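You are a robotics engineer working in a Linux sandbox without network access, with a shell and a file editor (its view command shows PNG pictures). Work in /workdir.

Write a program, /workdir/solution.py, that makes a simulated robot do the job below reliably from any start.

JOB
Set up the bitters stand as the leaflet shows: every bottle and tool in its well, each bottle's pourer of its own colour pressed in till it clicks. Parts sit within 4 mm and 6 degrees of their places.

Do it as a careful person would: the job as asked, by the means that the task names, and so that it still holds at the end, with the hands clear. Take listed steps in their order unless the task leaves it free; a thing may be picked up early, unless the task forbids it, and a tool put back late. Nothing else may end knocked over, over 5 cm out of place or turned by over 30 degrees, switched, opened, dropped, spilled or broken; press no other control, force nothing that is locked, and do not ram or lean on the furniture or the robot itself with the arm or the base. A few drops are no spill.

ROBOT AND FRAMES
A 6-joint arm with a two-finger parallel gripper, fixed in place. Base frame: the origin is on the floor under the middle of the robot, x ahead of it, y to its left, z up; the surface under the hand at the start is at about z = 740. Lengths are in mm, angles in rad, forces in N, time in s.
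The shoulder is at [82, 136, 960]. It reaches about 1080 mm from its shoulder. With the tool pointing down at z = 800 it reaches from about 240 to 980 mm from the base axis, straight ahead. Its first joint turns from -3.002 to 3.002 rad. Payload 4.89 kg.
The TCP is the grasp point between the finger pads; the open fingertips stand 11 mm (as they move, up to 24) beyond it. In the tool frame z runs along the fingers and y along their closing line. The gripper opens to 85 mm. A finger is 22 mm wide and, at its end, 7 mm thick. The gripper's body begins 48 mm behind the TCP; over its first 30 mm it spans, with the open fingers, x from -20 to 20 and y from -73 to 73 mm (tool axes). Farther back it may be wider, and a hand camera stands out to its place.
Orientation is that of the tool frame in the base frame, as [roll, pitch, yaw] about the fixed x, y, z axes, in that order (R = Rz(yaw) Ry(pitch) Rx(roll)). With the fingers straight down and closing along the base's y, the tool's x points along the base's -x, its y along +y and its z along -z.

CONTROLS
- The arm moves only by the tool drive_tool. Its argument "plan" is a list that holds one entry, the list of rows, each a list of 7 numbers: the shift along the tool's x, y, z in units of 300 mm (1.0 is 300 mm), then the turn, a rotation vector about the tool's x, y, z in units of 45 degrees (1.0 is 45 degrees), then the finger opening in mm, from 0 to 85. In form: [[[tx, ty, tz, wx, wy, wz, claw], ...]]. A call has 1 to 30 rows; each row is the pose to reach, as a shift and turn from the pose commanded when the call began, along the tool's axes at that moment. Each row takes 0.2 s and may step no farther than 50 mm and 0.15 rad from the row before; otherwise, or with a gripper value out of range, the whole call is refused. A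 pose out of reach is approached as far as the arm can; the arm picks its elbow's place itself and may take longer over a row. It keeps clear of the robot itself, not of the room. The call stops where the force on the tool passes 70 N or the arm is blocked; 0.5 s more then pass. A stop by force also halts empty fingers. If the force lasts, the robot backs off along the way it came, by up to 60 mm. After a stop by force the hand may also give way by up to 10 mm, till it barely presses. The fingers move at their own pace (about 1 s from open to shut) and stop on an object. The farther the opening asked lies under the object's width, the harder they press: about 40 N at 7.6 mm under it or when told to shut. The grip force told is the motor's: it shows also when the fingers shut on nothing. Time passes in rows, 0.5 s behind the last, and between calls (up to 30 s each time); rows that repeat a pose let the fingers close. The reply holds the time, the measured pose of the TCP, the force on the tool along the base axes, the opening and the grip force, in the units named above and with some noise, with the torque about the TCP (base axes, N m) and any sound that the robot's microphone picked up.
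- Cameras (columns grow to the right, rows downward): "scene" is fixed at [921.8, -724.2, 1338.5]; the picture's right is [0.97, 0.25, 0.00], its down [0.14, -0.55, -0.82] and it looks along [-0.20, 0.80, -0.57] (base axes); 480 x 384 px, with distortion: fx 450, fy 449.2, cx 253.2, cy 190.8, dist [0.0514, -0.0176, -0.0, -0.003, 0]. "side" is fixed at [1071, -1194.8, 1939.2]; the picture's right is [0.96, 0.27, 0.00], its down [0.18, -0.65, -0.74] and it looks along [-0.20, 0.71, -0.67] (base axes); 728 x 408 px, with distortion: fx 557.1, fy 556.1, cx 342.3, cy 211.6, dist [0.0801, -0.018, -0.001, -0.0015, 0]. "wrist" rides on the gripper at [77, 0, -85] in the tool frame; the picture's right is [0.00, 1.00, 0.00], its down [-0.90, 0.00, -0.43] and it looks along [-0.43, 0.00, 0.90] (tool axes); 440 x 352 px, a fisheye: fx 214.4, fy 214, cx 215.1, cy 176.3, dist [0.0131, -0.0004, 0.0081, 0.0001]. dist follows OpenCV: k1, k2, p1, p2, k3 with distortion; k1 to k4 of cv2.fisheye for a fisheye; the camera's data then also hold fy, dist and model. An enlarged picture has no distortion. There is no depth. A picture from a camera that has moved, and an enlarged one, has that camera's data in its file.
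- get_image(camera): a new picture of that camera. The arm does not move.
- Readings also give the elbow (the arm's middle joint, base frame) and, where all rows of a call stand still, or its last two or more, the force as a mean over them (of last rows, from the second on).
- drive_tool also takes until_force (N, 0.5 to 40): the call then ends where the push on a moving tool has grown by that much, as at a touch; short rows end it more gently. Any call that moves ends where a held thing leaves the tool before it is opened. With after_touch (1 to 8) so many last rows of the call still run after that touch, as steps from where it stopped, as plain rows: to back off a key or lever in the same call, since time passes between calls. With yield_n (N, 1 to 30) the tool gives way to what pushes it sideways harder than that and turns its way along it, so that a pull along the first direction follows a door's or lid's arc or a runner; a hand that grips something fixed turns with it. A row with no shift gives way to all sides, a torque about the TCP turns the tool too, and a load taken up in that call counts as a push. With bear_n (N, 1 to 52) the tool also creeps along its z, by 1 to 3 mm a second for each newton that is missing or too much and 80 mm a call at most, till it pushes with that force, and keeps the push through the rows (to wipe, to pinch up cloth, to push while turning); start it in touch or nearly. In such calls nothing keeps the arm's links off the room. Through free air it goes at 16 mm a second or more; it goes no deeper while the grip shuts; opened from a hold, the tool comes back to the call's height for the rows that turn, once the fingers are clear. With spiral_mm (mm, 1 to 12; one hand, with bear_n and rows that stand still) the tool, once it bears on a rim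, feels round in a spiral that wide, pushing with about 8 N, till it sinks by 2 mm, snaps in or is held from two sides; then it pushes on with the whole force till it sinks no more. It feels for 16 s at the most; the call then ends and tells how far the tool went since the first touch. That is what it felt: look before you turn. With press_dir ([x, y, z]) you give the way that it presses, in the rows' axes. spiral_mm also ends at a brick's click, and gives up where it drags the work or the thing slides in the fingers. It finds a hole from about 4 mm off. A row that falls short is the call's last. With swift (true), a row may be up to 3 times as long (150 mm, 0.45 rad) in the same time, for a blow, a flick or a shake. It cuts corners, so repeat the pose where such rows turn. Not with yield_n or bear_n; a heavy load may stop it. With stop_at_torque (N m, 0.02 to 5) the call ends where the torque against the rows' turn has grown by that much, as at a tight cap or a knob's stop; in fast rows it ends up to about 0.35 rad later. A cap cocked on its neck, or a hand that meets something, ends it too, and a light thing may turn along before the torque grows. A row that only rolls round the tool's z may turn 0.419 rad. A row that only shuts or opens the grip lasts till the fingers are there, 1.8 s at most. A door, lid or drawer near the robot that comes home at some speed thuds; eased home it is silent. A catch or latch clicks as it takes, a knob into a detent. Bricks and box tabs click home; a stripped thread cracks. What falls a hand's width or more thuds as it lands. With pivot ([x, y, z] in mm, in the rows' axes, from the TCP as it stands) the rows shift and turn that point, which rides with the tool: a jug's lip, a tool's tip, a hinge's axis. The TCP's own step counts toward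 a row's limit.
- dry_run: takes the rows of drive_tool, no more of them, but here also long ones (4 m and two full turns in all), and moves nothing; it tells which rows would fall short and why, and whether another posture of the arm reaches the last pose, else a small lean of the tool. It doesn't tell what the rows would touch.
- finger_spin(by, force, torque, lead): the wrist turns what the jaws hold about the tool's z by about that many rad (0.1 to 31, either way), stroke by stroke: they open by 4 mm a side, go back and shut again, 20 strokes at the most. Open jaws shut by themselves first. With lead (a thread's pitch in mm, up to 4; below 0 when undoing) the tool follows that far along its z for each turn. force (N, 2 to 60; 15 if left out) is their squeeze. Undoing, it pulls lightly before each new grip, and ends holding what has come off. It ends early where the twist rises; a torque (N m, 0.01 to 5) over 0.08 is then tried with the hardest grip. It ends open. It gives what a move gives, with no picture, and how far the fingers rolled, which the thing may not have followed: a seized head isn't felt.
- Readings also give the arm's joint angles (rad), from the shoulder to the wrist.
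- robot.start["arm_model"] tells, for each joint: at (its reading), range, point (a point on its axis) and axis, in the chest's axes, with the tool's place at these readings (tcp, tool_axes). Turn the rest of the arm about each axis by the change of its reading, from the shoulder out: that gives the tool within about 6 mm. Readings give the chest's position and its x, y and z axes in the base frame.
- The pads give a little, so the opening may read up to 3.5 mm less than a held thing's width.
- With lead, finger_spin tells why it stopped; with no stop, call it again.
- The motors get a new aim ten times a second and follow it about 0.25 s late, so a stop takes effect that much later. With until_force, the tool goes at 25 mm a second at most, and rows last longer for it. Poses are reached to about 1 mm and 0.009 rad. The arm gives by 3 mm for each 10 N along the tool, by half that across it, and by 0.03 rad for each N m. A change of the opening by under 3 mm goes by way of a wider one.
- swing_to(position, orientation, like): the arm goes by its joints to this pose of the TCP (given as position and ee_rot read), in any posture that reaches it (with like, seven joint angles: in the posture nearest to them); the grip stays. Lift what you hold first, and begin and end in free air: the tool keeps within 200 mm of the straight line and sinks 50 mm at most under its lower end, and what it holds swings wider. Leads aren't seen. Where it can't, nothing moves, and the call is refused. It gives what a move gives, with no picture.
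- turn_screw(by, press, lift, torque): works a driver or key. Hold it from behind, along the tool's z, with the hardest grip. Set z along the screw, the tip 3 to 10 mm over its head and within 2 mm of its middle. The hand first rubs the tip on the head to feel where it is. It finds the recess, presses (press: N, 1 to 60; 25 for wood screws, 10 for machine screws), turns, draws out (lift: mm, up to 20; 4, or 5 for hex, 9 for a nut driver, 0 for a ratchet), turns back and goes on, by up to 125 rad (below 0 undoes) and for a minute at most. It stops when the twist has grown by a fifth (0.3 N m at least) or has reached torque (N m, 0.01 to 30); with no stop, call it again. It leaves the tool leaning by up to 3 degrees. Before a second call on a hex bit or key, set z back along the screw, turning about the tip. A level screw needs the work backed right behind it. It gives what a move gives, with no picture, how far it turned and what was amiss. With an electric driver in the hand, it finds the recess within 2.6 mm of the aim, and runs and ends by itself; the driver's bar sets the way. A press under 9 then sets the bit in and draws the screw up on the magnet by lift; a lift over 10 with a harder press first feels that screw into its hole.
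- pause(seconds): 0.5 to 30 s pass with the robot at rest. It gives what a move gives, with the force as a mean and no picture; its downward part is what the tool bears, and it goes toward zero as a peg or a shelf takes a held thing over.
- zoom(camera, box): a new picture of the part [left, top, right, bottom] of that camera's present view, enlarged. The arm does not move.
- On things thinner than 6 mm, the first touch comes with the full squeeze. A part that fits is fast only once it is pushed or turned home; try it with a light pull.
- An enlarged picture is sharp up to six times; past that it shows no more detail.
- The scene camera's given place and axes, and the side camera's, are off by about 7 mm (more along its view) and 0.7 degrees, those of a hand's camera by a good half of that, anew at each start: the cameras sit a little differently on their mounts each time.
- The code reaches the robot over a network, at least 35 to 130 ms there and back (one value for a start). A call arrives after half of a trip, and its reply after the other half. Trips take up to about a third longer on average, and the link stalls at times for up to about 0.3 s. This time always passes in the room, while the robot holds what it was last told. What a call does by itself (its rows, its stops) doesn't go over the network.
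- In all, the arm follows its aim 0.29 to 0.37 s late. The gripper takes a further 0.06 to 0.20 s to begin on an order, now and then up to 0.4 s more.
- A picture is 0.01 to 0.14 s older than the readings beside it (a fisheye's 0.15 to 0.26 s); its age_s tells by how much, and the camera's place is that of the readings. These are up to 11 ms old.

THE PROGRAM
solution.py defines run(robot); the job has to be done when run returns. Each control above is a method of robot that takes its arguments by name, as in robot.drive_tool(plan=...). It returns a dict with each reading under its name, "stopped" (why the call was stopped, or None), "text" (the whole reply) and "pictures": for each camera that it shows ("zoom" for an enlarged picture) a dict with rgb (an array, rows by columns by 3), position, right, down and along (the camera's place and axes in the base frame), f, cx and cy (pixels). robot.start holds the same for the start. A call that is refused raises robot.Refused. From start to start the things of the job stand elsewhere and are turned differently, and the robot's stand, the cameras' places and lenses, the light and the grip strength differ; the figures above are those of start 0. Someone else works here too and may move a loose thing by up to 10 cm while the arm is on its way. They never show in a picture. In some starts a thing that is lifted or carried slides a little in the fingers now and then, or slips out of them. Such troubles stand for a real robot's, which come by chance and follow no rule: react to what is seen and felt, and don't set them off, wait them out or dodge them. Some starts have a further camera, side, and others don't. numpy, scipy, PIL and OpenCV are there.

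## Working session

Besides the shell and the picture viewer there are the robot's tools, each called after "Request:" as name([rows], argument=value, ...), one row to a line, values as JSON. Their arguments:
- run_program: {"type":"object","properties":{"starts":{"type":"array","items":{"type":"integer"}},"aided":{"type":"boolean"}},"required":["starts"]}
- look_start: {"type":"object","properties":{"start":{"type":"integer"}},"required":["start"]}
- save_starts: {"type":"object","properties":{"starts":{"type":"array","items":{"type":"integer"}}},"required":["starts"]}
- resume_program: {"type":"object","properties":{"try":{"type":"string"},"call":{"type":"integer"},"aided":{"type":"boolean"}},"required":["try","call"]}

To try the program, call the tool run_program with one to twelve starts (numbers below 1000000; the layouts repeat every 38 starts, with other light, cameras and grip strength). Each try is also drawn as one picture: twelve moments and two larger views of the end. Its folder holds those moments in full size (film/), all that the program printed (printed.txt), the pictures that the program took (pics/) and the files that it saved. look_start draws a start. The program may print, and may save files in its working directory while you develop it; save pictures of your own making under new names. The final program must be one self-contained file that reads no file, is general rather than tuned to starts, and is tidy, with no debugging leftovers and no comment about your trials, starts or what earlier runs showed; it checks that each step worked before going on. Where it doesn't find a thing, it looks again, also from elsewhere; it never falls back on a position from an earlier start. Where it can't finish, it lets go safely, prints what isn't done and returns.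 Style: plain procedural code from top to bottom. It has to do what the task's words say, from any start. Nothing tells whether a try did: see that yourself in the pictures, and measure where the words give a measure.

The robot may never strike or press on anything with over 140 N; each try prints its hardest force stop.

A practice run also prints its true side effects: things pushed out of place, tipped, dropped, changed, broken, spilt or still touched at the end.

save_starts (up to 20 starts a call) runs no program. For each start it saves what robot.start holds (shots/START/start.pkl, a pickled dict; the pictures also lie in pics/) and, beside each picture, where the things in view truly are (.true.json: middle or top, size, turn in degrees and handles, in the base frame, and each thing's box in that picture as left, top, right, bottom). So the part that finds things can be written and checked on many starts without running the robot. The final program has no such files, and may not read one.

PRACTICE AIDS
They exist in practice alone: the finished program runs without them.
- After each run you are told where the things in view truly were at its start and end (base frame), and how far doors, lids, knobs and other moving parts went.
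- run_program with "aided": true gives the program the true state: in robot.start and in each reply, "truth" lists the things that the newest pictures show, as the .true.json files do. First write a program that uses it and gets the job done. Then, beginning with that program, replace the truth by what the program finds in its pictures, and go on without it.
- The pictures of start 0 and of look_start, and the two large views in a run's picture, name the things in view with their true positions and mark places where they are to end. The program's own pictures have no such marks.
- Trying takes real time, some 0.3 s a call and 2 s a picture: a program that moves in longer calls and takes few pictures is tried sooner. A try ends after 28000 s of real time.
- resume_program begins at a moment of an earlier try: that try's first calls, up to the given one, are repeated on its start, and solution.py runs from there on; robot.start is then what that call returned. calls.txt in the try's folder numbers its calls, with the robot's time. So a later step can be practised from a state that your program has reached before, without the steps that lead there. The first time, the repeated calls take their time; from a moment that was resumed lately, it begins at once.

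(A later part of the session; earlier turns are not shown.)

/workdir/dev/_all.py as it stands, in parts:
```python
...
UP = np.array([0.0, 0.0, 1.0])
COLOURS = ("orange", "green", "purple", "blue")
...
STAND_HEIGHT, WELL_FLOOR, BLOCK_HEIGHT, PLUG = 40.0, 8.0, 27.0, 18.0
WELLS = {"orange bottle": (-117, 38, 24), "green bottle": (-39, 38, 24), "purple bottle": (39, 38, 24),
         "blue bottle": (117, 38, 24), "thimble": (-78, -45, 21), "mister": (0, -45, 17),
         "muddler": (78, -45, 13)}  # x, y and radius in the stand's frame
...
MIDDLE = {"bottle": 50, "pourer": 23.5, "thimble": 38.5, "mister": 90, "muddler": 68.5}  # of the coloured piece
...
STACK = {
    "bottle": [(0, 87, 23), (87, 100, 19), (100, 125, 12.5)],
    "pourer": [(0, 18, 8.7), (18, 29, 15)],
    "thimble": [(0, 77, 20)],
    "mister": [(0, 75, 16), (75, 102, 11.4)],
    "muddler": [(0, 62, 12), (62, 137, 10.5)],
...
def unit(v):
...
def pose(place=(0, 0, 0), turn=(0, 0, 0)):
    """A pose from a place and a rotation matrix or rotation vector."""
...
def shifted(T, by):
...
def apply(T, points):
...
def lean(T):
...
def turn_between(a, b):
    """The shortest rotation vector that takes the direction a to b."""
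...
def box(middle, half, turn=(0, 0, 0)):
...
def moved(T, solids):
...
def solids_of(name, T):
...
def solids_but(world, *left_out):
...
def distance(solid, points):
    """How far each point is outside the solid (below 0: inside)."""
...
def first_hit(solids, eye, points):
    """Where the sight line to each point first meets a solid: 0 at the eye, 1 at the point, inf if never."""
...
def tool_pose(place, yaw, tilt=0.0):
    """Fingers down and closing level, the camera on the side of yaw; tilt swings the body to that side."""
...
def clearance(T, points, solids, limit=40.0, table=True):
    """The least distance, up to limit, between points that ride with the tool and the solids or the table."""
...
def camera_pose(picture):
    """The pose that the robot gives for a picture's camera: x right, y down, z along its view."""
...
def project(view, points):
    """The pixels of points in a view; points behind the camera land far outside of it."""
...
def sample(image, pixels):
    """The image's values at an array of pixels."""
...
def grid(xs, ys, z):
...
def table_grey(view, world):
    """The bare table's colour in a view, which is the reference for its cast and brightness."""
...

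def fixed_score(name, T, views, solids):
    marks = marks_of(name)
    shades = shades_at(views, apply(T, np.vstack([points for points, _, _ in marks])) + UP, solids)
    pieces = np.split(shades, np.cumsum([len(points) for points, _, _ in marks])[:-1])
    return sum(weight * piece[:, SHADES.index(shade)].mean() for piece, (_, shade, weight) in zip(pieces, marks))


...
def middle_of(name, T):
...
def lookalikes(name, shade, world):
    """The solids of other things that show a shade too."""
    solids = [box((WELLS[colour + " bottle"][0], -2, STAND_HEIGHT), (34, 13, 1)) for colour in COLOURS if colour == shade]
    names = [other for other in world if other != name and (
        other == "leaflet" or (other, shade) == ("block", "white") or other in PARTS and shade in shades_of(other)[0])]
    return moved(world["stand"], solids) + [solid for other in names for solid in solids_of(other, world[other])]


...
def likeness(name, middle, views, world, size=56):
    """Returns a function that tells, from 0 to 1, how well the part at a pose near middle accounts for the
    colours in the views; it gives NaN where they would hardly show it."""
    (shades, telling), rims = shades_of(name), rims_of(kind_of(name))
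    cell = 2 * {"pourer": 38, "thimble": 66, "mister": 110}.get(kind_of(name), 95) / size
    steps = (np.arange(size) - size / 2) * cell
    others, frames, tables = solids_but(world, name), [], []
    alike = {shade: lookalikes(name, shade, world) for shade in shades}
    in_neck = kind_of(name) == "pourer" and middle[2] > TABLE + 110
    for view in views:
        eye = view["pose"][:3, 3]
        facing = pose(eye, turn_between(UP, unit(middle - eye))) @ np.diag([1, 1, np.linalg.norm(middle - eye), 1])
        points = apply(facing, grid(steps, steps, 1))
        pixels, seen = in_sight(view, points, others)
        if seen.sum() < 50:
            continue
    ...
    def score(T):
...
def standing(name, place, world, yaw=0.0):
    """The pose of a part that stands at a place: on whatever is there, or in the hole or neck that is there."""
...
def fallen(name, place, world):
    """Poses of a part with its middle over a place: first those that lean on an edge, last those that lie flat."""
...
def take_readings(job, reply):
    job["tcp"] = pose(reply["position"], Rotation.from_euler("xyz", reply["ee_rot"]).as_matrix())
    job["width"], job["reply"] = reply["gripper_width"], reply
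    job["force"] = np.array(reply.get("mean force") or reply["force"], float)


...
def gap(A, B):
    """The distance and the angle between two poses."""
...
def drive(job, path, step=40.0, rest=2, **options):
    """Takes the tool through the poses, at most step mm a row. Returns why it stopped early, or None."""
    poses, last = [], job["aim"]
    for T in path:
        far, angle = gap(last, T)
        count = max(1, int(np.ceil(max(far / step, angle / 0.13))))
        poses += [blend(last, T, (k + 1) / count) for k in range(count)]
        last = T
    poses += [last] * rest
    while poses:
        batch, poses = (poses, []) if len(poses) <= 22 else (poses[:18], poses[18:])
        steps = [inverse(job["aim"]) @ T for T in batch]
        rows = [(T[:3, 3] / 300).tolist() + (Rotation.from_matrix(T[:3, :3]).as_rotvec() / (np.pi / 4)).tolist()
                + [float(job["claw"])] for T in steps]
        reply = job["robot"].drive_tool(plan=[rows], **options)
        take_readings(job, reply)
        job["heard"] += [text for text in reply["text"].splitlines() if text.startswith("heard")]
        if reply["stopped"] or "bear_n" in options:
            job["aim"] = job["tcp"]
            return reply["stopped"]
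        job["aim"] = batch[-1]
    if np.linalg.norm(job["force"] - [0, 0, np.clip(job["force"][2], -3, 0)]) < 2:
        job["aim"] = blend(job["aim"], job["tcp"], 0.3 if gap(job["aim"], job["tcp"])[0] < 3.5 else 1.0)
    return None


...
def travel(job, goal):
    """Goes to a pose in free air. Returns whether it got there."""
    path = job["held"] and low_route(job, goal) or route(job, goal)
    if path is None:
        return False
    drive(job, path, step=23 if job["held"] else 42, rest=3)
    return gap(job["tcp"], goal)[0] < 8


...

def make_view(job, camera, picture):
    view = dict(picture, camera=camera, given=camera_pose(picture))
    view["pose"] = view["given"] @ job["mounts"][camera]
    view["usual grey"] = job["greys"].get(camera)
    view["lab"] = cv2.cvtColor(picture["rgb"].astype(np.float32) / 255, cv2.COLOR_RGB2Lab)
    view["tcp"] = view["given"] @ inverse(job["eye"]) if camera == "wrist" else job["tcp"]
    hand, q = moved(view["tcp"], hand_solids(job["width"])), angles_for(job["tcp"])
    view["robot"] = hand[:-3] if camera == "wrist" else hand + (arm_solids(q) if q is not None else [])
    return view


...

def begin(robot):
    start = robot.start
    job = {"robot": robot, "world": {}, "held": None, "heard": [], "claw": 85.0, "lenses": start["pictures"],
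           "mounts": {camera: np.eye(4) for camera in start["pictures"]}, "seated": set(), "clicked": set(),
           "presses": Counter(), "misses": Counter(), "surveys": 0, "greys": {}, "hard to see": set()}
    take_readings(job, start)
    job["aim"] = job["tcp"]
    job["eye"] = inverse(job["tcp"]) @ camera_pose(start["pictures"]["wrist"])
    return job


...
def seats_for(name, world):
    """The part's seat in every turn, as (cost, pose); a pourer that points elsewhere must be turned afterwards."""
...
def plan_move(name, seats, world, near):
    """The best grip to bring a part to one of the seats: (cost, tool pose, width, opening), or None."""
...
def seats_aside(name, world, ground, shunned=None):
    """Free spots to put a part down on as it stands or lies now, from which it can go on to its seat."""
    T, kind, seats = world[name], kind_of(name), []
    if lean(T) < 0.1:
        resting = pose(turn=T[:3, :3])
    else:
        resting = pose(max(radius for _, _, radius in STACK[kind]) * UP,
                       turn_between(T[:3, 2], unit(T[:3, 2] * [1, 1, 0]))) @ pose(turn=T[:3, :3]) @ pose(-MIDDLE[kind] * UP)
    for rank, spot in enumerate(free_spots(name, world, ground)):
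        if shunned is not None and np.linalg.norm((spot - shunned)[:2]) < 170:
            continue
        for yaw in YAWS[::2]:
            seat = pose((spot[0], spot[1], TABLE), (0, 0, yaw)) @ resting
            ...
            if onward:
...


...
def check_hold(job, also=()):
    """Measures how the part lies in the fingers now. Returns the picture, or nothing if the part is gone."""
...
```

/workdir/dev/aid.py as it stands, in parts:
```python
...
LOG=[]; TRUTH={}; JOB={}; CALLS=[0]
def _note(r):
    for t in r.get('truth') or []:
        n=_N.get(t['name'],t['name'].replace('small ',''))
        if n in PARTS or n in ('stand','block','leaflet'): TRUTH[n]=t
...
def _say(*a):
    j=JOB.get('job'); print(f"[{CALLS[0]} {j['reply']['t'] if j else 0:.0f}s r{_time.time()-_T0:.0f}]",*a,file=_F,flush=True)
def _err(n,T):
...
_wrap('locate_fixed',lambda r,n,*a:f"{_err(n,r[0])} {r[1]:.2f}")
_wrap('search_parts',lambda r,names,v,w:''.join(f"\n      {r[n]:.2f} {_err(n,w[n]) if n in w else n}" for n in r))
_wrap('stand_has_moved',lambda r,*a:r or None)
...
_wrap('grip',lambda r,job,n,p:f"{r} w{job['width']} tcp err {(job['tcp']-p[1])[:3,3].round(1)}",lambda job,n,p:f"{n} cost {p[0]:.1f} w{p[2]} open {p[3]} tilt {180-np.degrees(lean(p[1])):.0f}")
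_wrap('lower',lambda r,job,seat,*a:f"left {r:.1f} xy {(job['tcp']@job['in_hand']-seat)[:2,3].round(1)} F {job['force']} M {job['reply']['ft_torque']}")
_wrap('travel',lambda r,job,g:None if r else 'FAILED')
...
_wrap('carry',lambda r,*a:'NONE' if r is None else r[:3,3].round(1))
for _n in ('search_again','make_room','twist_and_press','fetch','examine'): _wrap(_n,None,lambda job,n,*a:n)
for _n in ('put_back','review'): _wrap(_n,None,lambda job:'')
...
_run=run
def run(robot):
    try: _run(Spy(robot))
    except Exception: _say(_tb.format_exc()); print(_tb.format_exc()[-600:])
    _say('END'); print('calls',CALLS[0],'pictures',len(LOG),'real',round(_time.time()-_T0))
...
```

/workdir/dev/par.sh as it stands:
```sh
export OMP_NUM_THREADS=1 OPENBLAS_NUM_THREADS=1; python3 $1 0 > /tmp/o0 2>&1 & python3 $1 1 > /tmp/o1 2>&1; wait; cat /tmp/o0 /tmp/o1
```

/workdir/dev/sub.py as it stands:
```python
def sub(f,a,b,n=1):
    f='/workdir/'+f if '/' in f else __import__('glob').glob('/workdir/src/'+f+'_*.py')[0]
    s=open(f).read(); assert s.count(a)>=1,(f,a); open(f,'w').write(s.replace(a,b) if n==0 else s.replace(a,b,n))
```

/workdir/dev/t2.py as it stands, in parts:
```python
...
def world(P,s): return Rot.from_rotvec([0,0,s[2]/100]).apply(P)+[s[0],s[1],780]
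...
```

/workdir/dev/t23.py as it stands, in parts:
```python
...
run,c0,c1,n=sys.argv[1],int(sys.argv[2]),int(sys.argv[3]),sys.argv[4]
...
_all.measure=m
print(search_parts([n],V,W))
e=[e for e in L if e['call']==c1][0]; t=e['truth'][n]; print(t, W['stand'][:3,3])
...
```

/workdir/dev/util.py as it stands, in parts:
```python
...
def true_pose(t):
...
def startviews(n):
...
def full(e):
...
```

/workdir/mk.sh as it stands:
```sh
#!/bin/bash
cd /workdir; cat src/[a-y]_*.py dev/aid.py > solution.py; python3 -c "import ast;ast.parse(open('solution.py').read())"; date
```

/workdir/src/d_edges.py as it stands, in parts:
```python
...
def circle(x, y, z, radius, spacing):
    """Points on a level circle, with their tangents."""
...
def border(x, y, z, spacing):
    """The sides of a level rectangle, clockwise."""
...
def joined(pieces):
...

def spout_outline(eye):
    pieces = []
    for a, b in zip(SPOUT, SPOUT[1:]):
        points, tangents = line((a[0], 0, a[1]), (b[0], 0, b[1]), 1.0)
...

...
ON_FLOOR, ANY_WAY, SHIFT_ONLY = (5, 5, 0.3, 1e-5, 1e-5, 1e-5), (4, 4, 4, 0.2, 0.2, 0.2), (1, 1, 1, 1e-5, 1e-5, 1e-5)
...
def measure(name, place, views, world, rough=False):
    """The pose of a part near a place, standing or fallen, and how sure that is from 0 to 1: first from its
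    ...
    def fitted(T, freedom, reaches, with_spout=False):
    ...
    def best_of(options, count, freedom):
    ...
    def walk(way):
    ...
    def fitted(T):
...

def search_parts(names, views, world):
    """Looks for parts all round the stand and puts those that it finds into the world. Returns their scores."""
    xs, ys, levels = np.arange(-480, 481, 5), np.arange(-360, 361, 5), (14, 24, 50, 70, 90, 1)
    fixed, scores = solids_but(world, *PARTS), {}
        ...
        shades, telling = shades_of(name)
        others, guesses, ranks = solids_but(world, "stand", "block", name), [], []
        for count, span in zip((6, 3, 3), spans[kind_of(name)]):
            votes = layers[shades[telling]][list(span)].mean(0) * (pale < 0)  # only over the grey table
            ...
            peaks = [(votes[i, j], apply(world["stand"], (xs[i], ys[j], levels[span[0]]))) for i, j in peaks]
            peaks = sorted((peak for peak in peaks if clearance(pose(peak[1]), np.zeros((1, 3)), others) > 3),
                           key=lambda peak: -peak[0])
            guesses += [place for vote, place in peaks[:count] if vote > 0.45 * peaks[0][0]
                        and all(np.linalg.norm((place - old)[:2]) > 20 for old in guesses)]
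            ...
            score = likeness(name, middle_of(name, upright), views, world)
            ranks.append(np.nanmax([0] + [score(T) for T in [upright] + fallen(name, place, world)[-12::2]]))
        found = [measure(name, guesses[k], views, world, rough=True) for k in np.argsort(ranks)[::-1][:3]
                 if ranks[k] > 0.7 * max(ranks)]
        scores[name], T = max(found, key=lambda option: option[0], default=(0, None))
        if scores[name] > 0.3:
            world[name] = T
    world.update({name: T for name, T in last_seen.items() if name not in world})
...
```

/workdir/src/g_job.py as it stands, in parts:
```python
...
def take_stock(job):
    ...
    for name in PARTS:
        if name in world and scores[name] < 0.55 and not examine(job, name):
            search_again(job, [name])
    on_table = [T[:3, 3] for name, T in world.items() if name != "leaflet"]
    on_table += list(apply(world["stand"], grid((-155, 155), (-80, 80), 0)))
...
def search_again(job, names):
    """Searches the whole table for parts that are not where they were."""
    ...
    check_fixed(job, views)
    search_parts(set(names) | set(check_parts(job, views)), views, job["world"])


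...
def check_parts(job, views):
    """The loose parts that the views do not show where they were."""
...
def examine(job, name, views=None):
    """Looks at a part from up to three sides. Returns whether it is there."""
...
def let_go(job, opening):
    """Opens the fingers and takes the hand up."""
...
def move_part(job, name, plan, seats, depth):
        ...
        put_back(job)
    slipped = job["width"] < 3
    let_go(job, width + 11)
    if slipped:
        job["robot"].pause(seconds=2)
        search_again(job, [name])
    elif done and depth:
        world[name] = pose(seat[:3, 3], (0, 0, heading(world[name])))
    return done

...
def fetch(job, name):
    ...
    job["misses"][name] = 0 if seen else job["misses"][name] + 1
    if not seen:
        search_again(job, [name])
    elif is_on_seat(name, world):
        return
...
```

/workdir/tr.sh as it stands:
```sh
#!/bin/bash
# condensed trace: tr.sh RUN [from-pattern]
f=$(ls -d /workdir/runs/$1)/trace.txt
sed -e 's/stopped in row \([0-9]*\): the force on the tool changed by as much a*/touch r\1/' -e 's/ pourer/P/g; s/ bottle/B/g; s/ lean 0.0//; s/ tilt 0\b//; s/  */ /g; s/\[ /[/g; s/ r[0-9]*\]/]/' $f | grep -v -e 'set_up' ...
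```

```bash
cd /workdir; ./mk.sh; cd dev; python3 - <<'E'
from sub import sub
sub('d','''        options += [(share - 0.05 - 0.2 * gap(T, start)[1], T) for share, T in map(fitted, guesses)]
''','''        options += [(share - 0.05 - 0.2 * gap(T, start)[1], T) for share, T in map(fitted, guesses)
                    if min(distance(solid, apply(start, [pinch]))[0] for solid in solids_of(name, T)) < 1]
''')
E
cat util.py | head -60; K=fit_held bash par.sh t26.py
```

```text
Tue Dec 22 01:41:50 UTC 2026
import glob, pickle, sys, time, json
def load(files=None):
    src=''.join(open(f).read() for f in sorted(glob.glob('/workdir/src/[a-y]_*.py')))
    import os
    if not os.path.exists('/workdir/dev/_all.py') or open('/workdir/dev/_all.py').read()!=src: open('/workdir/dev/_all.py','w').write(src)
load()
from _all import *
import _all
np.set_printoptions(precision=2,suppress=True,linewidth=200)
def oldview(p,mounts):
    v=dict(p); v['camera']=p['cam']; v['given']=camera_pose(p); v['pose']=v['given']@mounts[p['cam']]
    v['lab']=cv2.cvtColor(p['rgb'].astype(np.float32)/255,cv2.COLOR_RGB2Lab)
    v['robot']=moved(pose(p['p'],p['R']),hand_solids(p['width'])[:-2 if p['cam']=='wrist' else None]); return v
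NAMES={'bitters stand':'stand','thimble measure':'thimble','citrus mister':'mister','wooden muddler':'muddler','bitters leaflet':'leaflet','pourer block':'block'}
def tname(n): return NAMES.get(n,n.replace('small ',''))
def tpose(t):
    return pose([*t['centre'][:2],t['foot_top_z'][0]],(0,0,np.radians(t['yaw'])))
def dots(im,view,P,col=(0,255,255),sc=1):
    for u in project(view,P):
        x,y=int(round((u[0]+.5)*sc-.5)),int(round((u[1]+.5)*sc-.5))
        if 0<=x<im.shape[1]-1 and 0<=y<im.shape[0]-1: im[y:y+2,x:x+2]=col
    return im
def bgr(view,sc=1): return cv2.resize(view['rgb'][...,::-1].copy(),None,fx=sc,fy=sc,interpolation=cv2.INTER_CUBIC)
def draw(im,view,name,T,col=(0,255,255),sc=1,spout=True):
    P,_=outline(name,apply(inverse(T),view['pose'][:3,3]),spout); return dots(im,view,apply(T,P),col,sc)
def wire(im,view,solids,col=(0,255,255),sc=1):
    for s in solids:
        u=project(view,skin(s,6)); u=u[u[:,0]>-9000]
        if len(u)>2: cv2.polylines(im,[cv2.convexHull(((u+.5)*sc-.5).round().astype(np.int32))],True,col,1)
    return im
sys.path.insert(0,'/workdir')
from mont import montage
def lastrun(k=-1): return sorted(glob.glob('/workdir/runs/*'))[k]
DATA=sorted(glob.glob('/workdir/runs/00[89]_*'),key=lambda d:int(d.split('start')[1]))
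def getlog(d):
    D=pickle.load(open(d+'/log.pkl','rb'))
    for v in D['log']:
        v['lab']=cv2.cvtColor(v['rgb'].astype(np.float32)/255,cv2.COLOR_RGB2Lab)
        if 'mounts' in D: v['pose']=v['given']@D['mounts'][v['camera']]
    D['truth']=D['log'][-1]['truth']; D['W']={n:true_pose(t) for n,t in D['truth'].items()}; D['n']=int(d.split('start')[1])
    return D
def true_pose(t):
    T=pose((0,0,0),(0,0,np.radians(t['yaw']))); T[:3,3]=np.array(t['centre'])-[0,0,t['size'][2]/2]
    if not t['tilt']: T[2,3]=t['foot_top_z'][0]
    return T
def startviews(n):
    S=pickle.load(open(f'/workdir/shots/{n}/start.pkl','rb'))
    class R: start=S
    job=begin(R); T={}
    for f in glob.glob(f'/workdir/shots/{n}/pics/*.true.json')+glob.glob(f'/workdir/shots/{n}/*.true.json'):
        J=json.load(open(f))
        for t in (J if isinstance(J,list) else J.get('things',[])): T[tname(t['name'])]=t
    return job,[make_view(job,c,p) for c,p in S['pictures'].items()],T
def perr(A,B,sym=2*np.pi):
    d=A[:3,3]-B[:3,3]; return f'({d[0]:.1f},{d[1]:.1f},{np.degrees((heading(A)-heading(B)+sym/2)%sym-sym/2):.1f})'
PAL=np.array([(0,110,255),(0,0,255),(120,170,200),(0,230,230),(0,200,0),(255,60,0),(200,0,160),(255,255,255),(70,0,0),(0,0,0)],np.float32)
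def shadeim(v):
    s=v['shades']; w=s.copy(); w[...,-1]=0; w[...,2]*=1-w[...,3]; t=w.sum(-1,keepdims=True)
    return ((w@PAL+np.maximum(1-t,0)*110)/np.maximum(t,1)).astype(np.uint8)
COL={'orange':(0,120,255),'green':(0,170,0),'purple':(200,0,160),'blue':(255,80,0),'thimble':(60,90,180),'mister':(0,200,220),'muddler':(20,50,100),'stand':(90,150,200),'block':(150,150,150),'leaflet':(0,0,0)}
516:77 orange bottle 1v old 0.68 [-8.1 -4.8 -0.3] new 0.71 [-2.3 -1.4 12.5] dl -1 tilt 8 BAD
516:113 orange bottle 1v old 0.46 [-8.8 -4.5 -0. ] new 0.78 [-0.8 -0.4  0.1] dl -0 tilt 8 
516:409 purple pourer 1v old 0.56 [ 2.  -3.4 -5.1] new 0.57 [ 2.  -3.3 -5. ] dl -3 tilt 7 BAD
556:205 orange pourer 1v old 0.59 [-1.5  2.8  6.8] new 0.60 [-0.9  0.5  2. ] dl -7 tilt 7 BAD
556:210 orange pourer 1v old 0.56 [  6.7 -22.6 -21. ] new 0.55 [  6.7 -22.7 -21. ] dl -13 tilt 14 BAD
1024:264 blue pourer 1v old 0.76 [-0.1 -0.9  3.8] new 0.76 [ 0.3 -1.7  5.1] dl 5 tilt 8 BAD
1026:295 blue pourer 1v old 0.37 [-1.6 -3.2 35.5] new 0.36 [-3.6 -4.1 34. ] dl -3 tilt 12 BAD
1067:128 purple bottle 1v old 0.79 [ 2.3  2.5 -5.2] new 0.75 [ 2.4  2.7 -5.4] dl 0 tilt 72 BAD
868:279 muddler 1v old 0.63 [ 0.8 -0.  21.3] new 0.93 [-0.   1.3 -1. ] dl 1 tilt 0 
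868:284 muddler 1v old 0.64 [ -2.9   6.8 -21.6] new 0.64 [ -2.9   6.8 -21.6] dl 3 tilt 8 BAD
907:351 mister 1v old 0.67 [-0.3 -1.2 23.2] new 0.93 [-0.6 -2.  -1.2] dl 1 tilt 0 
946:355 mister 1v old 0.73 [ 0.3 -0.1 39.7] new 0.92 [ 0.3 -0.4  1.5] dl 0 tilt 0 
946:366 mister 1v old 0.45 [-16.1  48.    7.4] new 0.45 [-16.1  48.    7.3] dl -48 tilt 48 BAD
985:299 mister 1v old 0.69 [ 0.7 -1.4 43.2] new 0.94 [ 0.1 -1.7  0.1] dl -0 tilt 1 
cases 57 bad 9 old 14 time 55
516:86 orange bottle 1v old 0.66 [-9.6 -5.5 -0.8] new 0.65 [-9.8 -5.6 -1.1] dl -6 tilt 8 BAD
516:139 orange bottle 1v old 0.58 [-11.3  -6.5  -2. ] new 0.72 [-0.4 -0.6  2.1] dl -1 tilt 8 
556:207 orange pourer 1v old 0.58 [  6.1 -18.2 -25.5] new 0.59 [  0.8   3.5 -23.5] dl -6 tilt 10 BAD
1024:262 blue pourer 1v old 0.56 [ 4.1 -4.6 14.5] new 0.85 [-1.1  1.3 -1.2] dl -3 tilt 3 
1067:131 purple bottle 1v old 0.76 [ 1.  -2.5 -3.7] new 0.75 [ 1.  -2.8 -4. ] dl -0 tilt 27 BAD
1067:256 purple pourer 1v old 0.29 [-5.   1.9 33.4] new 0.36 [-3.6  2.6  4. ] dl -23 tilt 24 BAD
829:181 orange pourer 1v old 0.48 [ 5.   4.1 37.1] new 0.43 [ 5.2  3.  38.6] dl -17 tilt 22 BAD
868:281 muddler 1v old 0.73 [  3.9  -3.  -15.6] new 0.93 [0.7 1.2 1.1] dl -0 tilt 5 
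907:353 mister 1v old 0.76 [-0.7 -0.8 23.1] new 0.93 [-0.7 -1.2 -0. ] dl -0 tilt 1 
946:357 mister 1v old 0.57 [-12.4  40.9   7.5] new 0.60 [ -9.2  31.2 -15.8] dl -44 tilt 45 BAD
cases 57 bad 6 old 10 time 54
```

```bash
cd /workdir/dev; cp -r ../src src_before_hints; python3 - <<'E'
from sub import sub
# measure
sub('d','''        for way in circle(0, 0, 0, 1, 1)[0][::2]:
            options += [fitted(shifted(starts[0], 5 * way), ON_FLOOR, (3, 2, 1.2, 0.8)),
                        fitted(shifted(upright, 1.3 * way), ON_FLOOR, (1.2, 1.2, 0.8))]
    best = best_of(options, 1, ON_FLOOR)
    if best[0] > (0.82 if kind == "pourer" else 0.55):
        return best
''','''        for way in circle(0, 0, 0, 1, 1)[0][::2]:
            options += [fitted(shifted(starts[0], 5 * way), ON_FLOOR, (3, 2, 1.2, 0.8)),
                        fitted(shifted(upright, 1.3 * way), ON_FLOOR, (1.2, 1.2, 0.8))]
        around = [standing(name, place + step, world) for step in grid(range(-24, 25, 8), range(-24, 25, 8), 0)]
        options += [fitted(start, ON_FLOOR, (4, 3, 2, 1.2, 0.8)) for start in sorted(around, key=colours)[-5:]]
    best = best_of(options, 1, ON_FLOOR)
    if best[0] > (0.82 if kind == "pourer" else 0.55 if rough else 0.68):
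        return best
''')
sub('d','''    options = [(sureness, T) for sureness, T in sorted(options, key=lambda option: -option[0])
               if 0.15''','''    sureness, T = max(options, key=lambda option: option[0])
    if sureness < 0.85 and kind != "pourer" and not rough:  # a long part also fits slid along its axis, or end for end
        ends = (np.eye(4), pose(STACK[kind][-1][1] * UP, (np.pi, 0, 0)))
        options += [fitted(T @ end @ pose(along * UP), ANY_WAY, (4, 3, 2, 1.2, 0.8))
                    for end in ends for along in range(-36, 37, 9)]
    options = [(sureness, T) for sureness, T in sorted(options, key=lambda option: -option[0])
               if 0.15''')
E
time K=measure NOP=1 bash par.sh t26.py
```

```text
516:688 mister 1v old 0.12 [32.5 29.9 21.6] new 0.44 [36.3 25.  11.7] dl 7 tilt 120 BAD
516:695 mister 3v old 0.17 [29.5 34.8 20. ] new 0.22 [45.7 49.7 19.7] dl -38 tilt 120 BAD
516:713 mister 1v old 0.20 [37.5 30.9  4.1] new 0.37 [37.7 30.4  4.8] dl -69 tilt 120 BAD
516:720 mister 3v old 0.19 [28.2 35.4 18.2] new 0.20 [28.2 35.4 18.1] dl -30 tilt 120 BAD
516:739 mister 1v old 0.41 [31.1 20.8  9.9] new 0.52 [22.6 15.   6.6] dl -46 tilt 120 BAD
516:747 mister 3v old 0.23 [30.9 20.  17.7] new 0.77 [1.1 0.5 2.6] dl 0 tilt 120 
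516:767 mister 1v old 0.28 [28.3 20.  19.3] new 0.47 [34.4 22.9 25.4] dl -62 tilt 120 BAD
516:775 mister 3v old 0.33 [25.2 18.6 13.5] new 0.73 [1.1 0.4 2.4] dl 0 tilt 120 
516:833 mister 1v old 0.44 [28.2 13.6  7.8] new 0.61 [2.4 1.4 3.5] dl -2 tilt 120 
516:841 mister 3v old 0.52 [22.1 14.4 16.5] new 0.77 [1.3 0.5 2.2] dl -0 tilt 120 
516:1147 mister 1v old 0.23 [31.7 22.9  7. ] new 0.31 [38.  29.2  6.5] dl -68 tilt 120 BAD
516:1154 mister 3v old 0.20 [30.8 27.6 13. ] new 0.24 [ 7.3 -0.9 12.4] dl -33 tilt 120 BAD
556:54 orange bottle 1v old 0.84 [-1.5  1.6 -4.4] new 0.84 [-1.5  1.6 -4.4] dl -1 tilt 90 BAD
556:985 mister 1v old 0.92 [-3.1 -1.6 -5.2] new 0.92 [-3.1 -1.6 -5.2] dl 2 tilt 76 BAD
712:371 muddler 1v old 0.89 [ 2.1 -1.2 -4.7] new 0.89 [ 2.1 -1.2 -4.7] dl -2 tilt 91 BAD
712:395 muddler 1v old 0.90 [-3.5  0.4 -1.7] new 0.90 [-3.5  0.4 -1.7] dl -5 tilt 91 BAD
712:568 muddler 1v old 0.91 [ 0.4 -0.2 -3.8] new 0.91 [ 0.4 -0.2 -3.8] dl -2 tilt 91 BAD
712:576 muddler 1v old 0.92 [ 1.6  0.7 -3.6] new 0.92 [ 1.6  0.7 -3.6] dl 5 tilt 91 BAD
790:115 green bottle 2v old 0.65 [ 1.8 -0.6 -4.5] new 0.65 [ 1.8 -0.6 -4.5] dl -7 tilt 76 BAD
790:140 green bottle 1v old 0.60 [12.1 -7.9 40.5] new 0.84 [ 2.   0.8 -0.6] dl -0 tilt 90 
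1067:99 purple bottle 1v old 0.58 [ 8.  10.2 39.5] new 0.77 [32.  33.  -9.3] dl 12 tilt 90 BAD
868:320 muddler 1v old 0.54 [ 22.7 -18.7   0.9] new 0.63 [ 37.7 -30.2   0.7] dl -32 tilt 91 BAD
868:328 muddler 3v old 0.51 [ 28.1 -22.6  -4.9] new 0.71 [-2.5  3.4 -0.3] dl -2 tilt 91 
868:360 muddler 1v old 0.99 [0.2 3.7 0.6] new 0.99 [0.2 3.7 0.6] dl 0 tilt 0 BAD
946:101 purple bottle 1v old 0.47 [-4.3 13.3  0.5] new 0.69 [-1.3  0.8  0.5] dl 0 tilt 0 
cases 84 bad 18 old 24 time 528
516:691 mister 2v old 0.15 [32.7 31.  24.3] new 0.18 [32.  25.8 -1.8] dl -10 tilt 120 BAD
516:698 mister 3v old 0.20 [37.8 27.9 15.8] new 0.23 [22.4 17.  12.5] dl -20 tilt 120 BAD
516:716 mister 2v old 0.14 [28.8 25.4  8.3] new 0.25 [53.4 48.2 18.7] dl -30 tilt 120 BAD
516:723 mister 3v old 0.20 [32.2 33.3 14.2] new 0.25 [15.7 13.2 16.6] dl 1 tilt 120 BAD
516:743 mister 2v old 0.28 [33.7 20.3 12.1] new 0.79 [0.7 0.2 2.2] dl 2 tilt 120 
516:751 mister 3v old 0.23 [19.5 17.6  8.9] new 0.69 [ 0.6 -0.   1.7] dl 1 tilt 120 
516:771 mister 2v old 0.35 [25.2 18.5 13.6] new 0.74 [1.  0.5 2.6] dl 0 tilt 120 
516:778 mister 3v old 0.29 [35.5 12.8  9. ] new 0.76 [ 0.9 -0.3  1.2] dl 1 tilt 120 
516:836 mister 2v old 0.48 [19.5 12.8 15. ] new 0.75 [1.3 0.5 2.3] dl 0 tilt 120 
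516:845 mister 3v old 0.29 [25.  18.6  5.3] new 0.82 [-0.3 -0.6  1. ] dl 1 tilt 120 
516:1150 mister 2v old 0.16 [38.  34.2  2.9] new 0.36 [ 1.6 -2.5  1.4] dl -6 tilt 120 
516:1157 mister 3v old 0.17 [31.  32.8 24.9] new 0.24 [15.3 10.  11.7] dl -29 tilt 120 BAD
556:950 mister 1v old 0.60 [-0.5  0.1 -8.8] new 0.93 [-0.4 -0.2  0.6] dl -1 tilt 76 
712:99 purple bottle 1v old 0.84 [-2.1 -0.3 -7.8] new 0.84 [-2.1 -0.3 -7.8] dl -1 tilt 90 BAD
712:483 muddler 1v old 0.90 [-2.  -1.3 -4.6] new 0.90 [-2.  -1.3 -4.6] dl 10 tilt 91 BAD
712:491 muddler 1v old 0.90 [ 2.5 -1.2 -5.4] new 0.90 [ 2.5 -1.2 -5.4] dl -2 tilt 91 BAD
712:507 muddler 1v old 0.91 [-0.1  0.1 -1.3] new 0.88 [ 2.5 -1.2 -5.5] dl -2 tilt 91 BAD
712:523 muddler 1v old 0.89 [ 2.5 -1.2 -5.3] new 0.89 [ 2.5 -1.2 -5.3] dl -2 tilt 91 BAD
790:111 green bottle 1v old 0.80 [ 2.1 -1.3 -4. ] new 0.80 [ 2.1 -1.3 -4. ] dl -3 tilt 76 BAD
829:112 purple bottle 1v old 0.68 [-9.  16.9  0.5] new 0.68 [-9.  16.9  0.5] dl 0 tilt 0 BAD
868:302 muddler 1v old 0.61 [ 21.6 -15.8   7. ] new 0.61 [ 21.6 -15.8   7. ] dl -64 tilt 91 BAD
868:324 muddler 2v old 0.59 [ 25.4 -21.1   0.8] new 0.84 [0.6 0.7 0.6] dl 0 tilt 91 
868:332 muddler 1v old 0.45 [ 24.8 -24.4   0.4] new 0.71 [ 1.1  0.6 -4.9] dl -38 tilt 91 BAD
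cases 84 bad 14 old 22 time 531
real	8m52.631s
user	17m16.581s
sys	0m1.996s
```

```bash
cd /workdir/dev; python3 - <<'E'
from sub import sub
sub('d','''def search_parts(names, views, world):
    """Looks for parts all round the stand and puts those that it finds into the world. Returns their scores."""
''','''def odds(hints, name, place):
    """How much likelier than elsewhere a part is at a place, by hints of (name, place, factor)."""
    return np.prod([factor ** np.exp(-np.sum((place - spot)[:2] ** 2) / 35 ** 2)
                    for other, spot, factor in hints if other == name])


def search_parts(names, views, world, hints=()):
    """Looks for parts all round the stand and puts those that it finds into the world. Returns their scores."""
''')
sub('d','''        others, guesses, ranks = solids_but(world, "stand", "block", name), [], []
''','''        others, ranks = solids_but(world, "stand", "block", name), []
        guesses = [place for other, place, factor in hints if other == name and factor > 1][-1:]
''')
sub('d','''            peaks = sorted((peak for peak in peaks if clearance(pose(peak[1]), np.zeros((1, 3)), others) > 3),
                           key=lambda peak: -peak[0])
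''','''            peaks = sorted(((vote * odds(hints, name, place), place) for vote, place in peaks
                            if clearance(pose(place), np.zeros((1, 3)), others) > 3), key=lambda peak: -peak[0])
''')
sub('d','''            ranks.append(np.nanmax([0] + [score(T) for T in [upright] + fallen(name, place, world)[-12::2]]))
        found = [measure(name, guesses[k], views, world, rough=True) for k in np.argsort(ranks)[::-1][:3]
                 if ranks[k] > 0.7 * max(ranks)]
        scores[name], T = max(found, key=lambda option: option[0], default=(0, None))
        if scores[name] > 0.3:
''','''            poses = [upright] + fallen(name, place, world)[-12::2]
            ranks.append(np.nanmax([0] + [score(T) for T in poses]) * odds(hints, name, place))
        found = [measure(name, guesses[k], views, world, rough=True) for k in np.argsort(ranks)[::-1][:4]
                 if ranks[k] > 0.6 * max(ranks)]
        scores[name], T = max(((sureness * odds(hints, name, middle_of(name, T)), T) for sureness, T in found),
                              key=lambda option: option[0], default=(0, None))
        if scores[name] > (0.3 if name in last_seen else 0.08):
''')
sub('e','''"presses": Counter(), "misses": Counter(), "surveys": 0,''','''"presses": Counter(), "misses": Counter(), "hints": [], "surveys": 0,''')
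sub('e','''    drive(job, path, step=23 if job["held"] else 42, rest=3)
''','''    drive(job, path, rest=3, **({"step": 23, "until_force": 6} if job["held"] else {"step": 42}))
''')
sub('g','''        if name in world and scores[name] < 0.55 and not examine(job, name):
            search_again(job, [name])
''','''        if name in world and scores[name] < 0.55 and not examine(job, name):
            search_elsewhere(job, name)
''')
sub('g','''    search_parts(set(names) | set(check_parts(job, views)), views, job["world"])
''','''    search_parts(set(names) | set(check_parts(job, views)), views, job["world"], job["hints"])


def search_elsewhere(job, name):
    """Searches for a part that a close look did not show where it seemed to be."""
    if name in job["world"]:
        job["hints"].append((name, middle_of(name, job["world"].pop(name)), 0.45))
    search_again(job, [name])
''')
sub('g','''    slipped = job["width"] < 3
    let_go(job, width + 11)
    if slipped:
        job["robot"].pause(seconds=2)
''','''    slipped = job["width"] < 3
    if slipped:
        world[name] = standing(name, middle_of(name, job["tcp"] @ job["in_hand"]), world)
        job["hints"].append((name, middle_of(name, world[name]), 2.0))
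    let_go(job, width + 11)
    if slipped:
        job["robot"].pause(seconds=2)
''')
sub('g','''    if not seen:
        search_again(job, [name])
    elif is_on_seat''','''    job["hints"] = [hint for hint in job["hints"] if hint[0] != name or not seen or hint[2] < 1]
    if not seen:
        search_elsewhere(job, name)
    elif is_on_seat''')
sub('dev/aid.py',"lambda r,names,v,w:","lambda r,names,v,w,*a:")
E
grep -n "before\[name\]\|world\[name\])\[0\] > 6\|gap(before" ../src/g_job.py; ./../tr.sh '016_start1024' 335 375 | head -40
```

```text
154:    found_moved = {name for name in before if gap(before[name], world[name])[0] > 6}
212:        if gap(before, job["world"][name])[0] > 6:
[335 631s] measure 1v 1.00 mister [698.8 96.6 740. ] yaw -0 err [-0.2 0.6 -0. ]
[335 631s] grip > mister cost 0.1 w32 open 50
[347 653s] grip True w31.4 tcp err [0.3 0.2 0.7]
[348 655s] low_route 25 top 62
[349 664s] LETTING FALL mister 0.55 [518. 158. 802.]
[354 672s] search_again > ['mister']
[365 696s] check_parts ['mister']
[365 696s] search_parts 
 0.40 mister [520.4 -10.5 790.6] lean 82.7 yaw -64 err [52.9 -165.8 6.2]
[365 696s] fetch > mister
[370 716s] measure 1v 0.02 mister [564.5 69.4 777.4] lean 83.2 yaw -3 err [72.8 -131.9 -7.5]
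[373 729s] check_parts ['mister']
[373 729s] search_again > {'mister'}
```

```bash
cd /workdir/dev; sed -i 's/print(search_parts(\[n\],V,W))/H=eval(sys.argv[5]) if len(sys.argv)>5 else []; print(search_parts([n],V,W,[(n,np.array(p,float),f) for p,f in H]))/' t23.py; python3 t23.py 016_start1024 354 365 mister "[((518,158,830),2)]"; echo; python3 t23.py 016_start1024 354 365 mister "[((518,158,830),2),((560,-20,790),0.45)]"
```

```text
measure [518. 158. 830.] 0.22 [521. 157. 830.] 0
measure [606. -17. 830.] 0.4 [610.  -6. 802.] 83
measure [554. 154. 754.] 0.06 [561. 152. 830.] 0
measure [594.  17. 790.] 0.19 [573.  -8. 870.] 0
{'mister': np.float64(0.4285817229498401)}
{'name': 'citrus mister', 'centre': [518.0, 158.0, 791.0], 'size': [32.0, 32.0, 102.0], 'yaw': -128.0, 'tilt': 0, 'foot_top_z': [740.0, 842.0]} [599.82  -9.2  740.01]
at truth 0.2158867868000291 0.18474646

measure [518. 158. 830.] 0.22 [521. 157. 830.] 0
measure [554. 154. 754.] 0.06 [561. 152. 830.] 0
measure [606. -17. 830.] 0.4 [610.  -6. 802.] 83
measure [594.  17. 790.] 0.19 [573.  -8. 870.] 0
{'mister': np.float64(0.42858172294904745)}
{'name': 'citrus mister', 'centre': [518.0, 158.0, 791.0], 'size': [32.0, 32.0, 102.0], 'yaw': -128.0, 'tilt': 0, 'foot_top_z': [740.0, 842.0]} [599.82  -9.2  740.01]
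at truth 0.2158867868000291 0.18474646
```

```bash
cd /workdir/dev; python3 - <<'E'
from sub import sub
sub('g','middle_of(name, world[name]), 2.0))','middle_of(name, world[name]), 2.5))')
E
cat > t28.py <<'E'
from util import *
ims=[]
for n in range(38):
    job,V,T=startviews(n)
    S=true_pose(T['stand'])
    xs,ys=np.arange(-165,166,1.5),np.arange(90,-91,-1.5)
    P=np.stack(np.meshgrid(xs,ys),-1); P=np.dstack([P,np.full(P.shape[:2],40.)])
    v=[v for v in V if v['camera']=='scene'][0]
    im=sample(v['rgb'],project(v,apply(S,P.reshape(-1,3)))).reshape(len(ys),len(xs),3)[...,::-1].copy()
    cv2.putText(im,str(n),(2,14),0,0.5,(0,0,0),1); ims.append(im)
ims+=[np.zeros_like(ims[0])]*2
cv2.imwrite('/workdir/v/a.png',np.vstack([np.hstack(ims[i:i+5]) for i in range(0,40,5)]))
E
python3 t28.py
```

```text
(no output)
```

View /workdir/v/a.png

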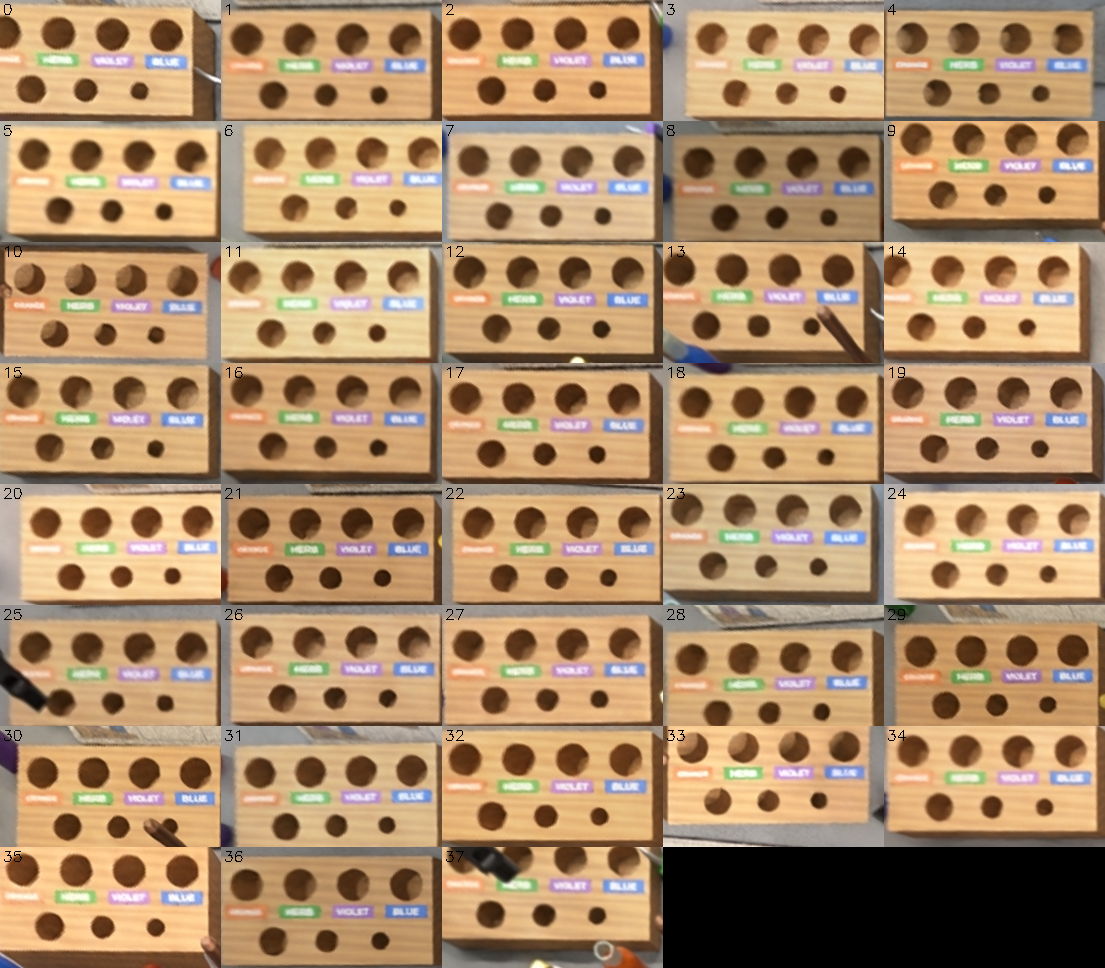

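```bash
cd /workdir; awk 'length>120 {print FILENAME":"FNR": "$0}' src/*.py; python3 - <<'E'
import ast,glob,collections,re
src=''.join(open(f).read() for f in sorted(glob.glob('src/[a-y]_*.py')))
t=ast.parse(src)
loads=collections.Counter(n.id for n in ast.walk(t) if isinstance(n,ast.Name) and isinstance(n.ctx,ast.Load))
for n in t.body:
    names=[n.name] if isinstance(n,ast.FunctionDef) else [x.id for x in ast.walk(n) if isinstance(x,ast.Name) and isinstance(x.ctx,ast.Store)] if isinstance(n,ast.Assign) else [(a.asname or a.name) for a in n.names] if isinstance(n,(ast.Import,ast.ImportFrom)) else []
    for x in names:
        if not loads[x]: print('unused',x)
    if isinstance(n,ast.FunctionDef):
        l={x.id for x in ast.walk(n) if isinstance(x,ast.Name) and isinstance(x.ctx,ast.Load)}
        s={x.id for x in ast.walk(n) if isinstance(x,ast.Name) and isinstance(x.ctx,ast.Store)}|{a.arg for a in n.args.args}
        if s-l-{'_'}: print(n.name,s-l-{'_'})
        if not ast.get_docstring(n) and len(n.body)>3: print('nodoc',n.name)
print(collections.Counter(re.findall(r'job\["([^"]+)"\]',src)))
E
```

```text
src/c_colours.py:83:     return [(apply(face, inside), "white", 1.0), (apply(face, inside), "wood", 0.5), (apply(face, outside), "white", -0.5),
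src/c_colours.py:163:     solids = [box((WELLS[colour + " bottle"][0], -2, STAND_HEIGHT), (34, 13, 1)) for colour in COLOURS if colour == shade]
src/c_colours.py:203:                 clean = shade not in ("orange", "gold") or np.isinf(first_hit(solids_of("stand", world["stand"]), eye, points))
src/d_edges.py:77:         return joined([circle(x, y, STAND_HEIGHT, r, 3) for x, y, r in WELLS.values()] + border(155, 80, STAND_HEIGHT, 8))
src/d_edges.py:196:         points, tangents = joined([(apply(option, p), t @ option[:3, :3].T) for option, (p, t) in zip(options, outlines)])
src/f_plans.py:145:                        turn_between(T[:3, 2], unit(T[:3, 2] * [1, 1, 0]))) @ pose(turn=T[:3, :3]) @ pose(-MIDDLE[kind] * UP)
src/f_plans.py:151:             onward = (0,) if lean(T) < 0.1 else plan_move(name, seats_for(name, world), {**world, name: seat}, tool_pose(spot, np.pi))
src/g_job.py:61:             job["greys"] = {camera: np.median([table_grey(view, world) for view in views if view["camera"] == camera], 0)
src/g_job.py:278:         views = check_hold(job, [] if seat is None or not depth else [circle(*seat[:2, 3], seat[2, 3] + depth, 30, 8)[0]])
nodoc fixed_score
nodoc spout_outline
nodoc make_view
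nodoc begin
unused run
nodoc run
Counter({'tcp': 35, 'world': 33, 'aim': 23, 'in_hand': 17, 'held': 16, 'width': 15, 'mounts': 12, 'seated': 8, 'heard': 6, 'ground': 6, 'eye': 6, 'robot': 5, 'lenses': 5, 'hints': 5, 'clicked': 5, 'misses': 4, 'force': 3, 'pinch': 3, 'claw': 2, 'greys': 2, 'surveys': 2, 'hard to see': 2, 'origin': 2, 'presses': 2, 'reply': 1})
```

```bash
cd /workdir/dev; python3 - <<'E'
from sub import sub
sub('c','''    return [(apply(face, inside), "white", 1.0), (apply(face, inside), "wood", 0.5), (apply(face, outside), "white", -0.5),
            (grid(np.arange(-200, 201, 40), [-108], 0), "white", -0.6)]''','''    return [(apply(face, inside), "white", 1.0), (apply(face, inside), "wood", 0.5),
            (apply(face, outside), "white", -0.5), (grid(np.arange(-200, 201, 40), [-108], 0), "white", -0.6)]''')
sub('c','''    solids = [box((WELLS[colour + " bottle"][0], -2, STAND_HEIGHT), (34, 13, 1)) for colour in COLOURS if colour == shade]
''','''    labels = [box((WELLS[shade + " bottle"][0], -2, STAND_HEIGHT), (34, 13, 1))] if shade in COLOURS else []
''')
sub('c','return moved(world["stand"], solids) + [solid','return moved(world["stand"], labels) + [solid')
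sub('c','''                clean = shade not in ("orange", "gold") or np.isinf(first_hit(solids_of("stand", world["stand"]), eye, points))
''','''                clean = shade not in ("orange", "gold") or np.isinf(first_hit(wood, eye, points))
''')
sub('c','''    others, frames, tables = solids_but(world, name), [], []
''','''    others, wood, frames, tables = solids_but(world, name), solids_of("stand", world["stand"]), [], []
''')
sub('c','''def fixed_score(name, T, views, solids):
''','''def fixed_score(name, T, views, solids):
    """How well the colours in the views match the marks of a fixed thing at a pose."""
''')
sub('d','''        return joined([circle(x, y, STAND_HEIGHT, r, 3) for x, y, r in WELLS.values()] + border(155, 80, STAND_HEIGHT, 8))
''','''        wells = [circle(x, y, STAND_HEIGHT, radius, 3) for x, y, radius in WELLS.values()]
        return joined(wells + border(155, 80, STAND_HEIGHT, 8))
''')
sub('d','''        points, tangents = joined([(apply(option, p), t @ option[:3, :3].T) for option, (p, t) in zip(options, outlines)])
''','''        points, tangents = joined([(apply(option, p), t @ option[:3, :3].T)
                                   for option, (p, t) in zip(options, outlines)])
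''')
sub('d','''def spout_outline(eye):
''','''def spout_outline(eye):
    """The pieces of a spout's outline that an eye sees, all in the pourer's own frame."""
''')
sub('f','''        resting = pose(max(radius for _, _, radius in STACK[kind]) * UP,
                       turn_between(T[:3, 2], unit(T[:3, 2] * [1, 1, 0]))) @ pose(turn=T[:3, :3]) @ pose(-MIDDLE[kind] * UP)
''','''        level = pose(max(radius for _, _, radius in STACK[kind]) * UP, turn_between(T[:3, 2], T[:3, 2] * [1, 1, 0]))
        resting = level @ pose(turn=T[:3, :3]) @ pose(-MIDDLE[kind] * UP)
''')
sub('f','''            onward = (0,) if lean(T) < 0.1 else plan_move(name, seats_for(name, world), {**world, name: seat}, tool_pose(spot, np.pi))
''','''            onward = (0,) if lean(T) < 0.1 else plan_move(
                name, seats_for(name, world), {**world, name: seat}, tool_pose(spot, np.pi))
''')
sub('g','''            job["greys"] = {camera: np.median([table_grey(view, world) for view in views if view["camera"] == camera], 0)
                            for camera in job["mounts"]}
''','''            for camera in job["mounts"]:
                greys = [table_grey(view, world) for view in views if view["camera"] == camera]
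                job["greys"][camera] = np.median(greys, 0)
''')
sub('g','''        views = check_hold(job, [] if seat is None or not depth else [circle(*seat[:2, 3], seat[2, 3] + depth, 30, 8)[0]])
''','''        mouth = [] if seat is None or not depth else [circle(*seat[:2, 3], seat[2, 3] + depth, 30, 8)[0]]
        views = check_hold(job, mouth)
''')
sub('e','''    job["width"], job["reply"] = reply["gripper_width"], reply
''','''    job["width"] = reply["gripper_width"]
''')
sub('e','''        if reply["stopped"] or "bear_n" in options:
''','''        if reply["stopped"]:
''')
sub('e','''def make_view(job, camera, picture):
    view = dict(picture, camera=camera, given=camera_pose(picture))
''','''def make_view(job, camera, shot):
    """A picture together with its camera's corrected pose and the solids of the robot that may hide things in it."""
    view = dict(shot, camera=camera, given=camera_pose(shot))
''')
sub('e','''picture["rgb"].astype(np.float32) / 255''','''shot["rgb"].astype(np.float32) / 255''')
sub('e','''def begin(robot):
''','''def begin(robot):
    """The record of the job: the robot's state, where things are ("world") and what has been done."""
''')
sub('g','''def run(robot):
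''','''def run(robot):
    """Finds the kit, sets the parts in the leaflet's order and looks the stand over, three times at the most."""
''')
sub('dev/aid.py',"def _note(r):\n","def _note(r):\n    if 't' in r: JOB['reply']=r\n")
sub('dev/aid.py',"j=JOB.get('job'); print(f\"[{CALLS[0]} {j['reply']['t'] if j else 0:.0f}s","print(f\"[{CALLS[0]} {JOB['reply']['t']:.0f}s")
sub('dev/aid.py',"job['reply']['ft_torque']","JOB['reply'].get('ft_torque')")
sub('dev/aid.py',"'search_again','make_room'","'search_again','search_elsewhere','make_room'")
E
cd ..; awk 'length>120 {print FILENAME":"FNR": "$0}' src/*.py; ./mk.sh; cd dev; python3 t23.py 016_start1024 354 365 mister "[((518,158,830),2.5)]" | tail -3; python3 - <<'E'
from util import *
print(turn_between(np.array([0.6,0,0.8]),np.array([0.6,0,0])), turn_between(np.array([0.6,0,0.8]),np.array([1.,0,0])))
E
```

```text
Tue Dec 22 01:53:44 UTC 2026
{'mister': np.float64(0.6130735410973573)}
{'name': 'citrus mister', 'centre': [518.0, 158.0, 791.0], 'size': [32.0, 32.0, 102.0], 'yaw': -128.0, 'tilt': 0, 'foot_top_z': [740.0, 842.0]} [599.82  -9.2  740.01]
at truth 0.2158867868000291 0.18474646
[0.   0.93 0.  ] [0.   0.93 0.  ]
```

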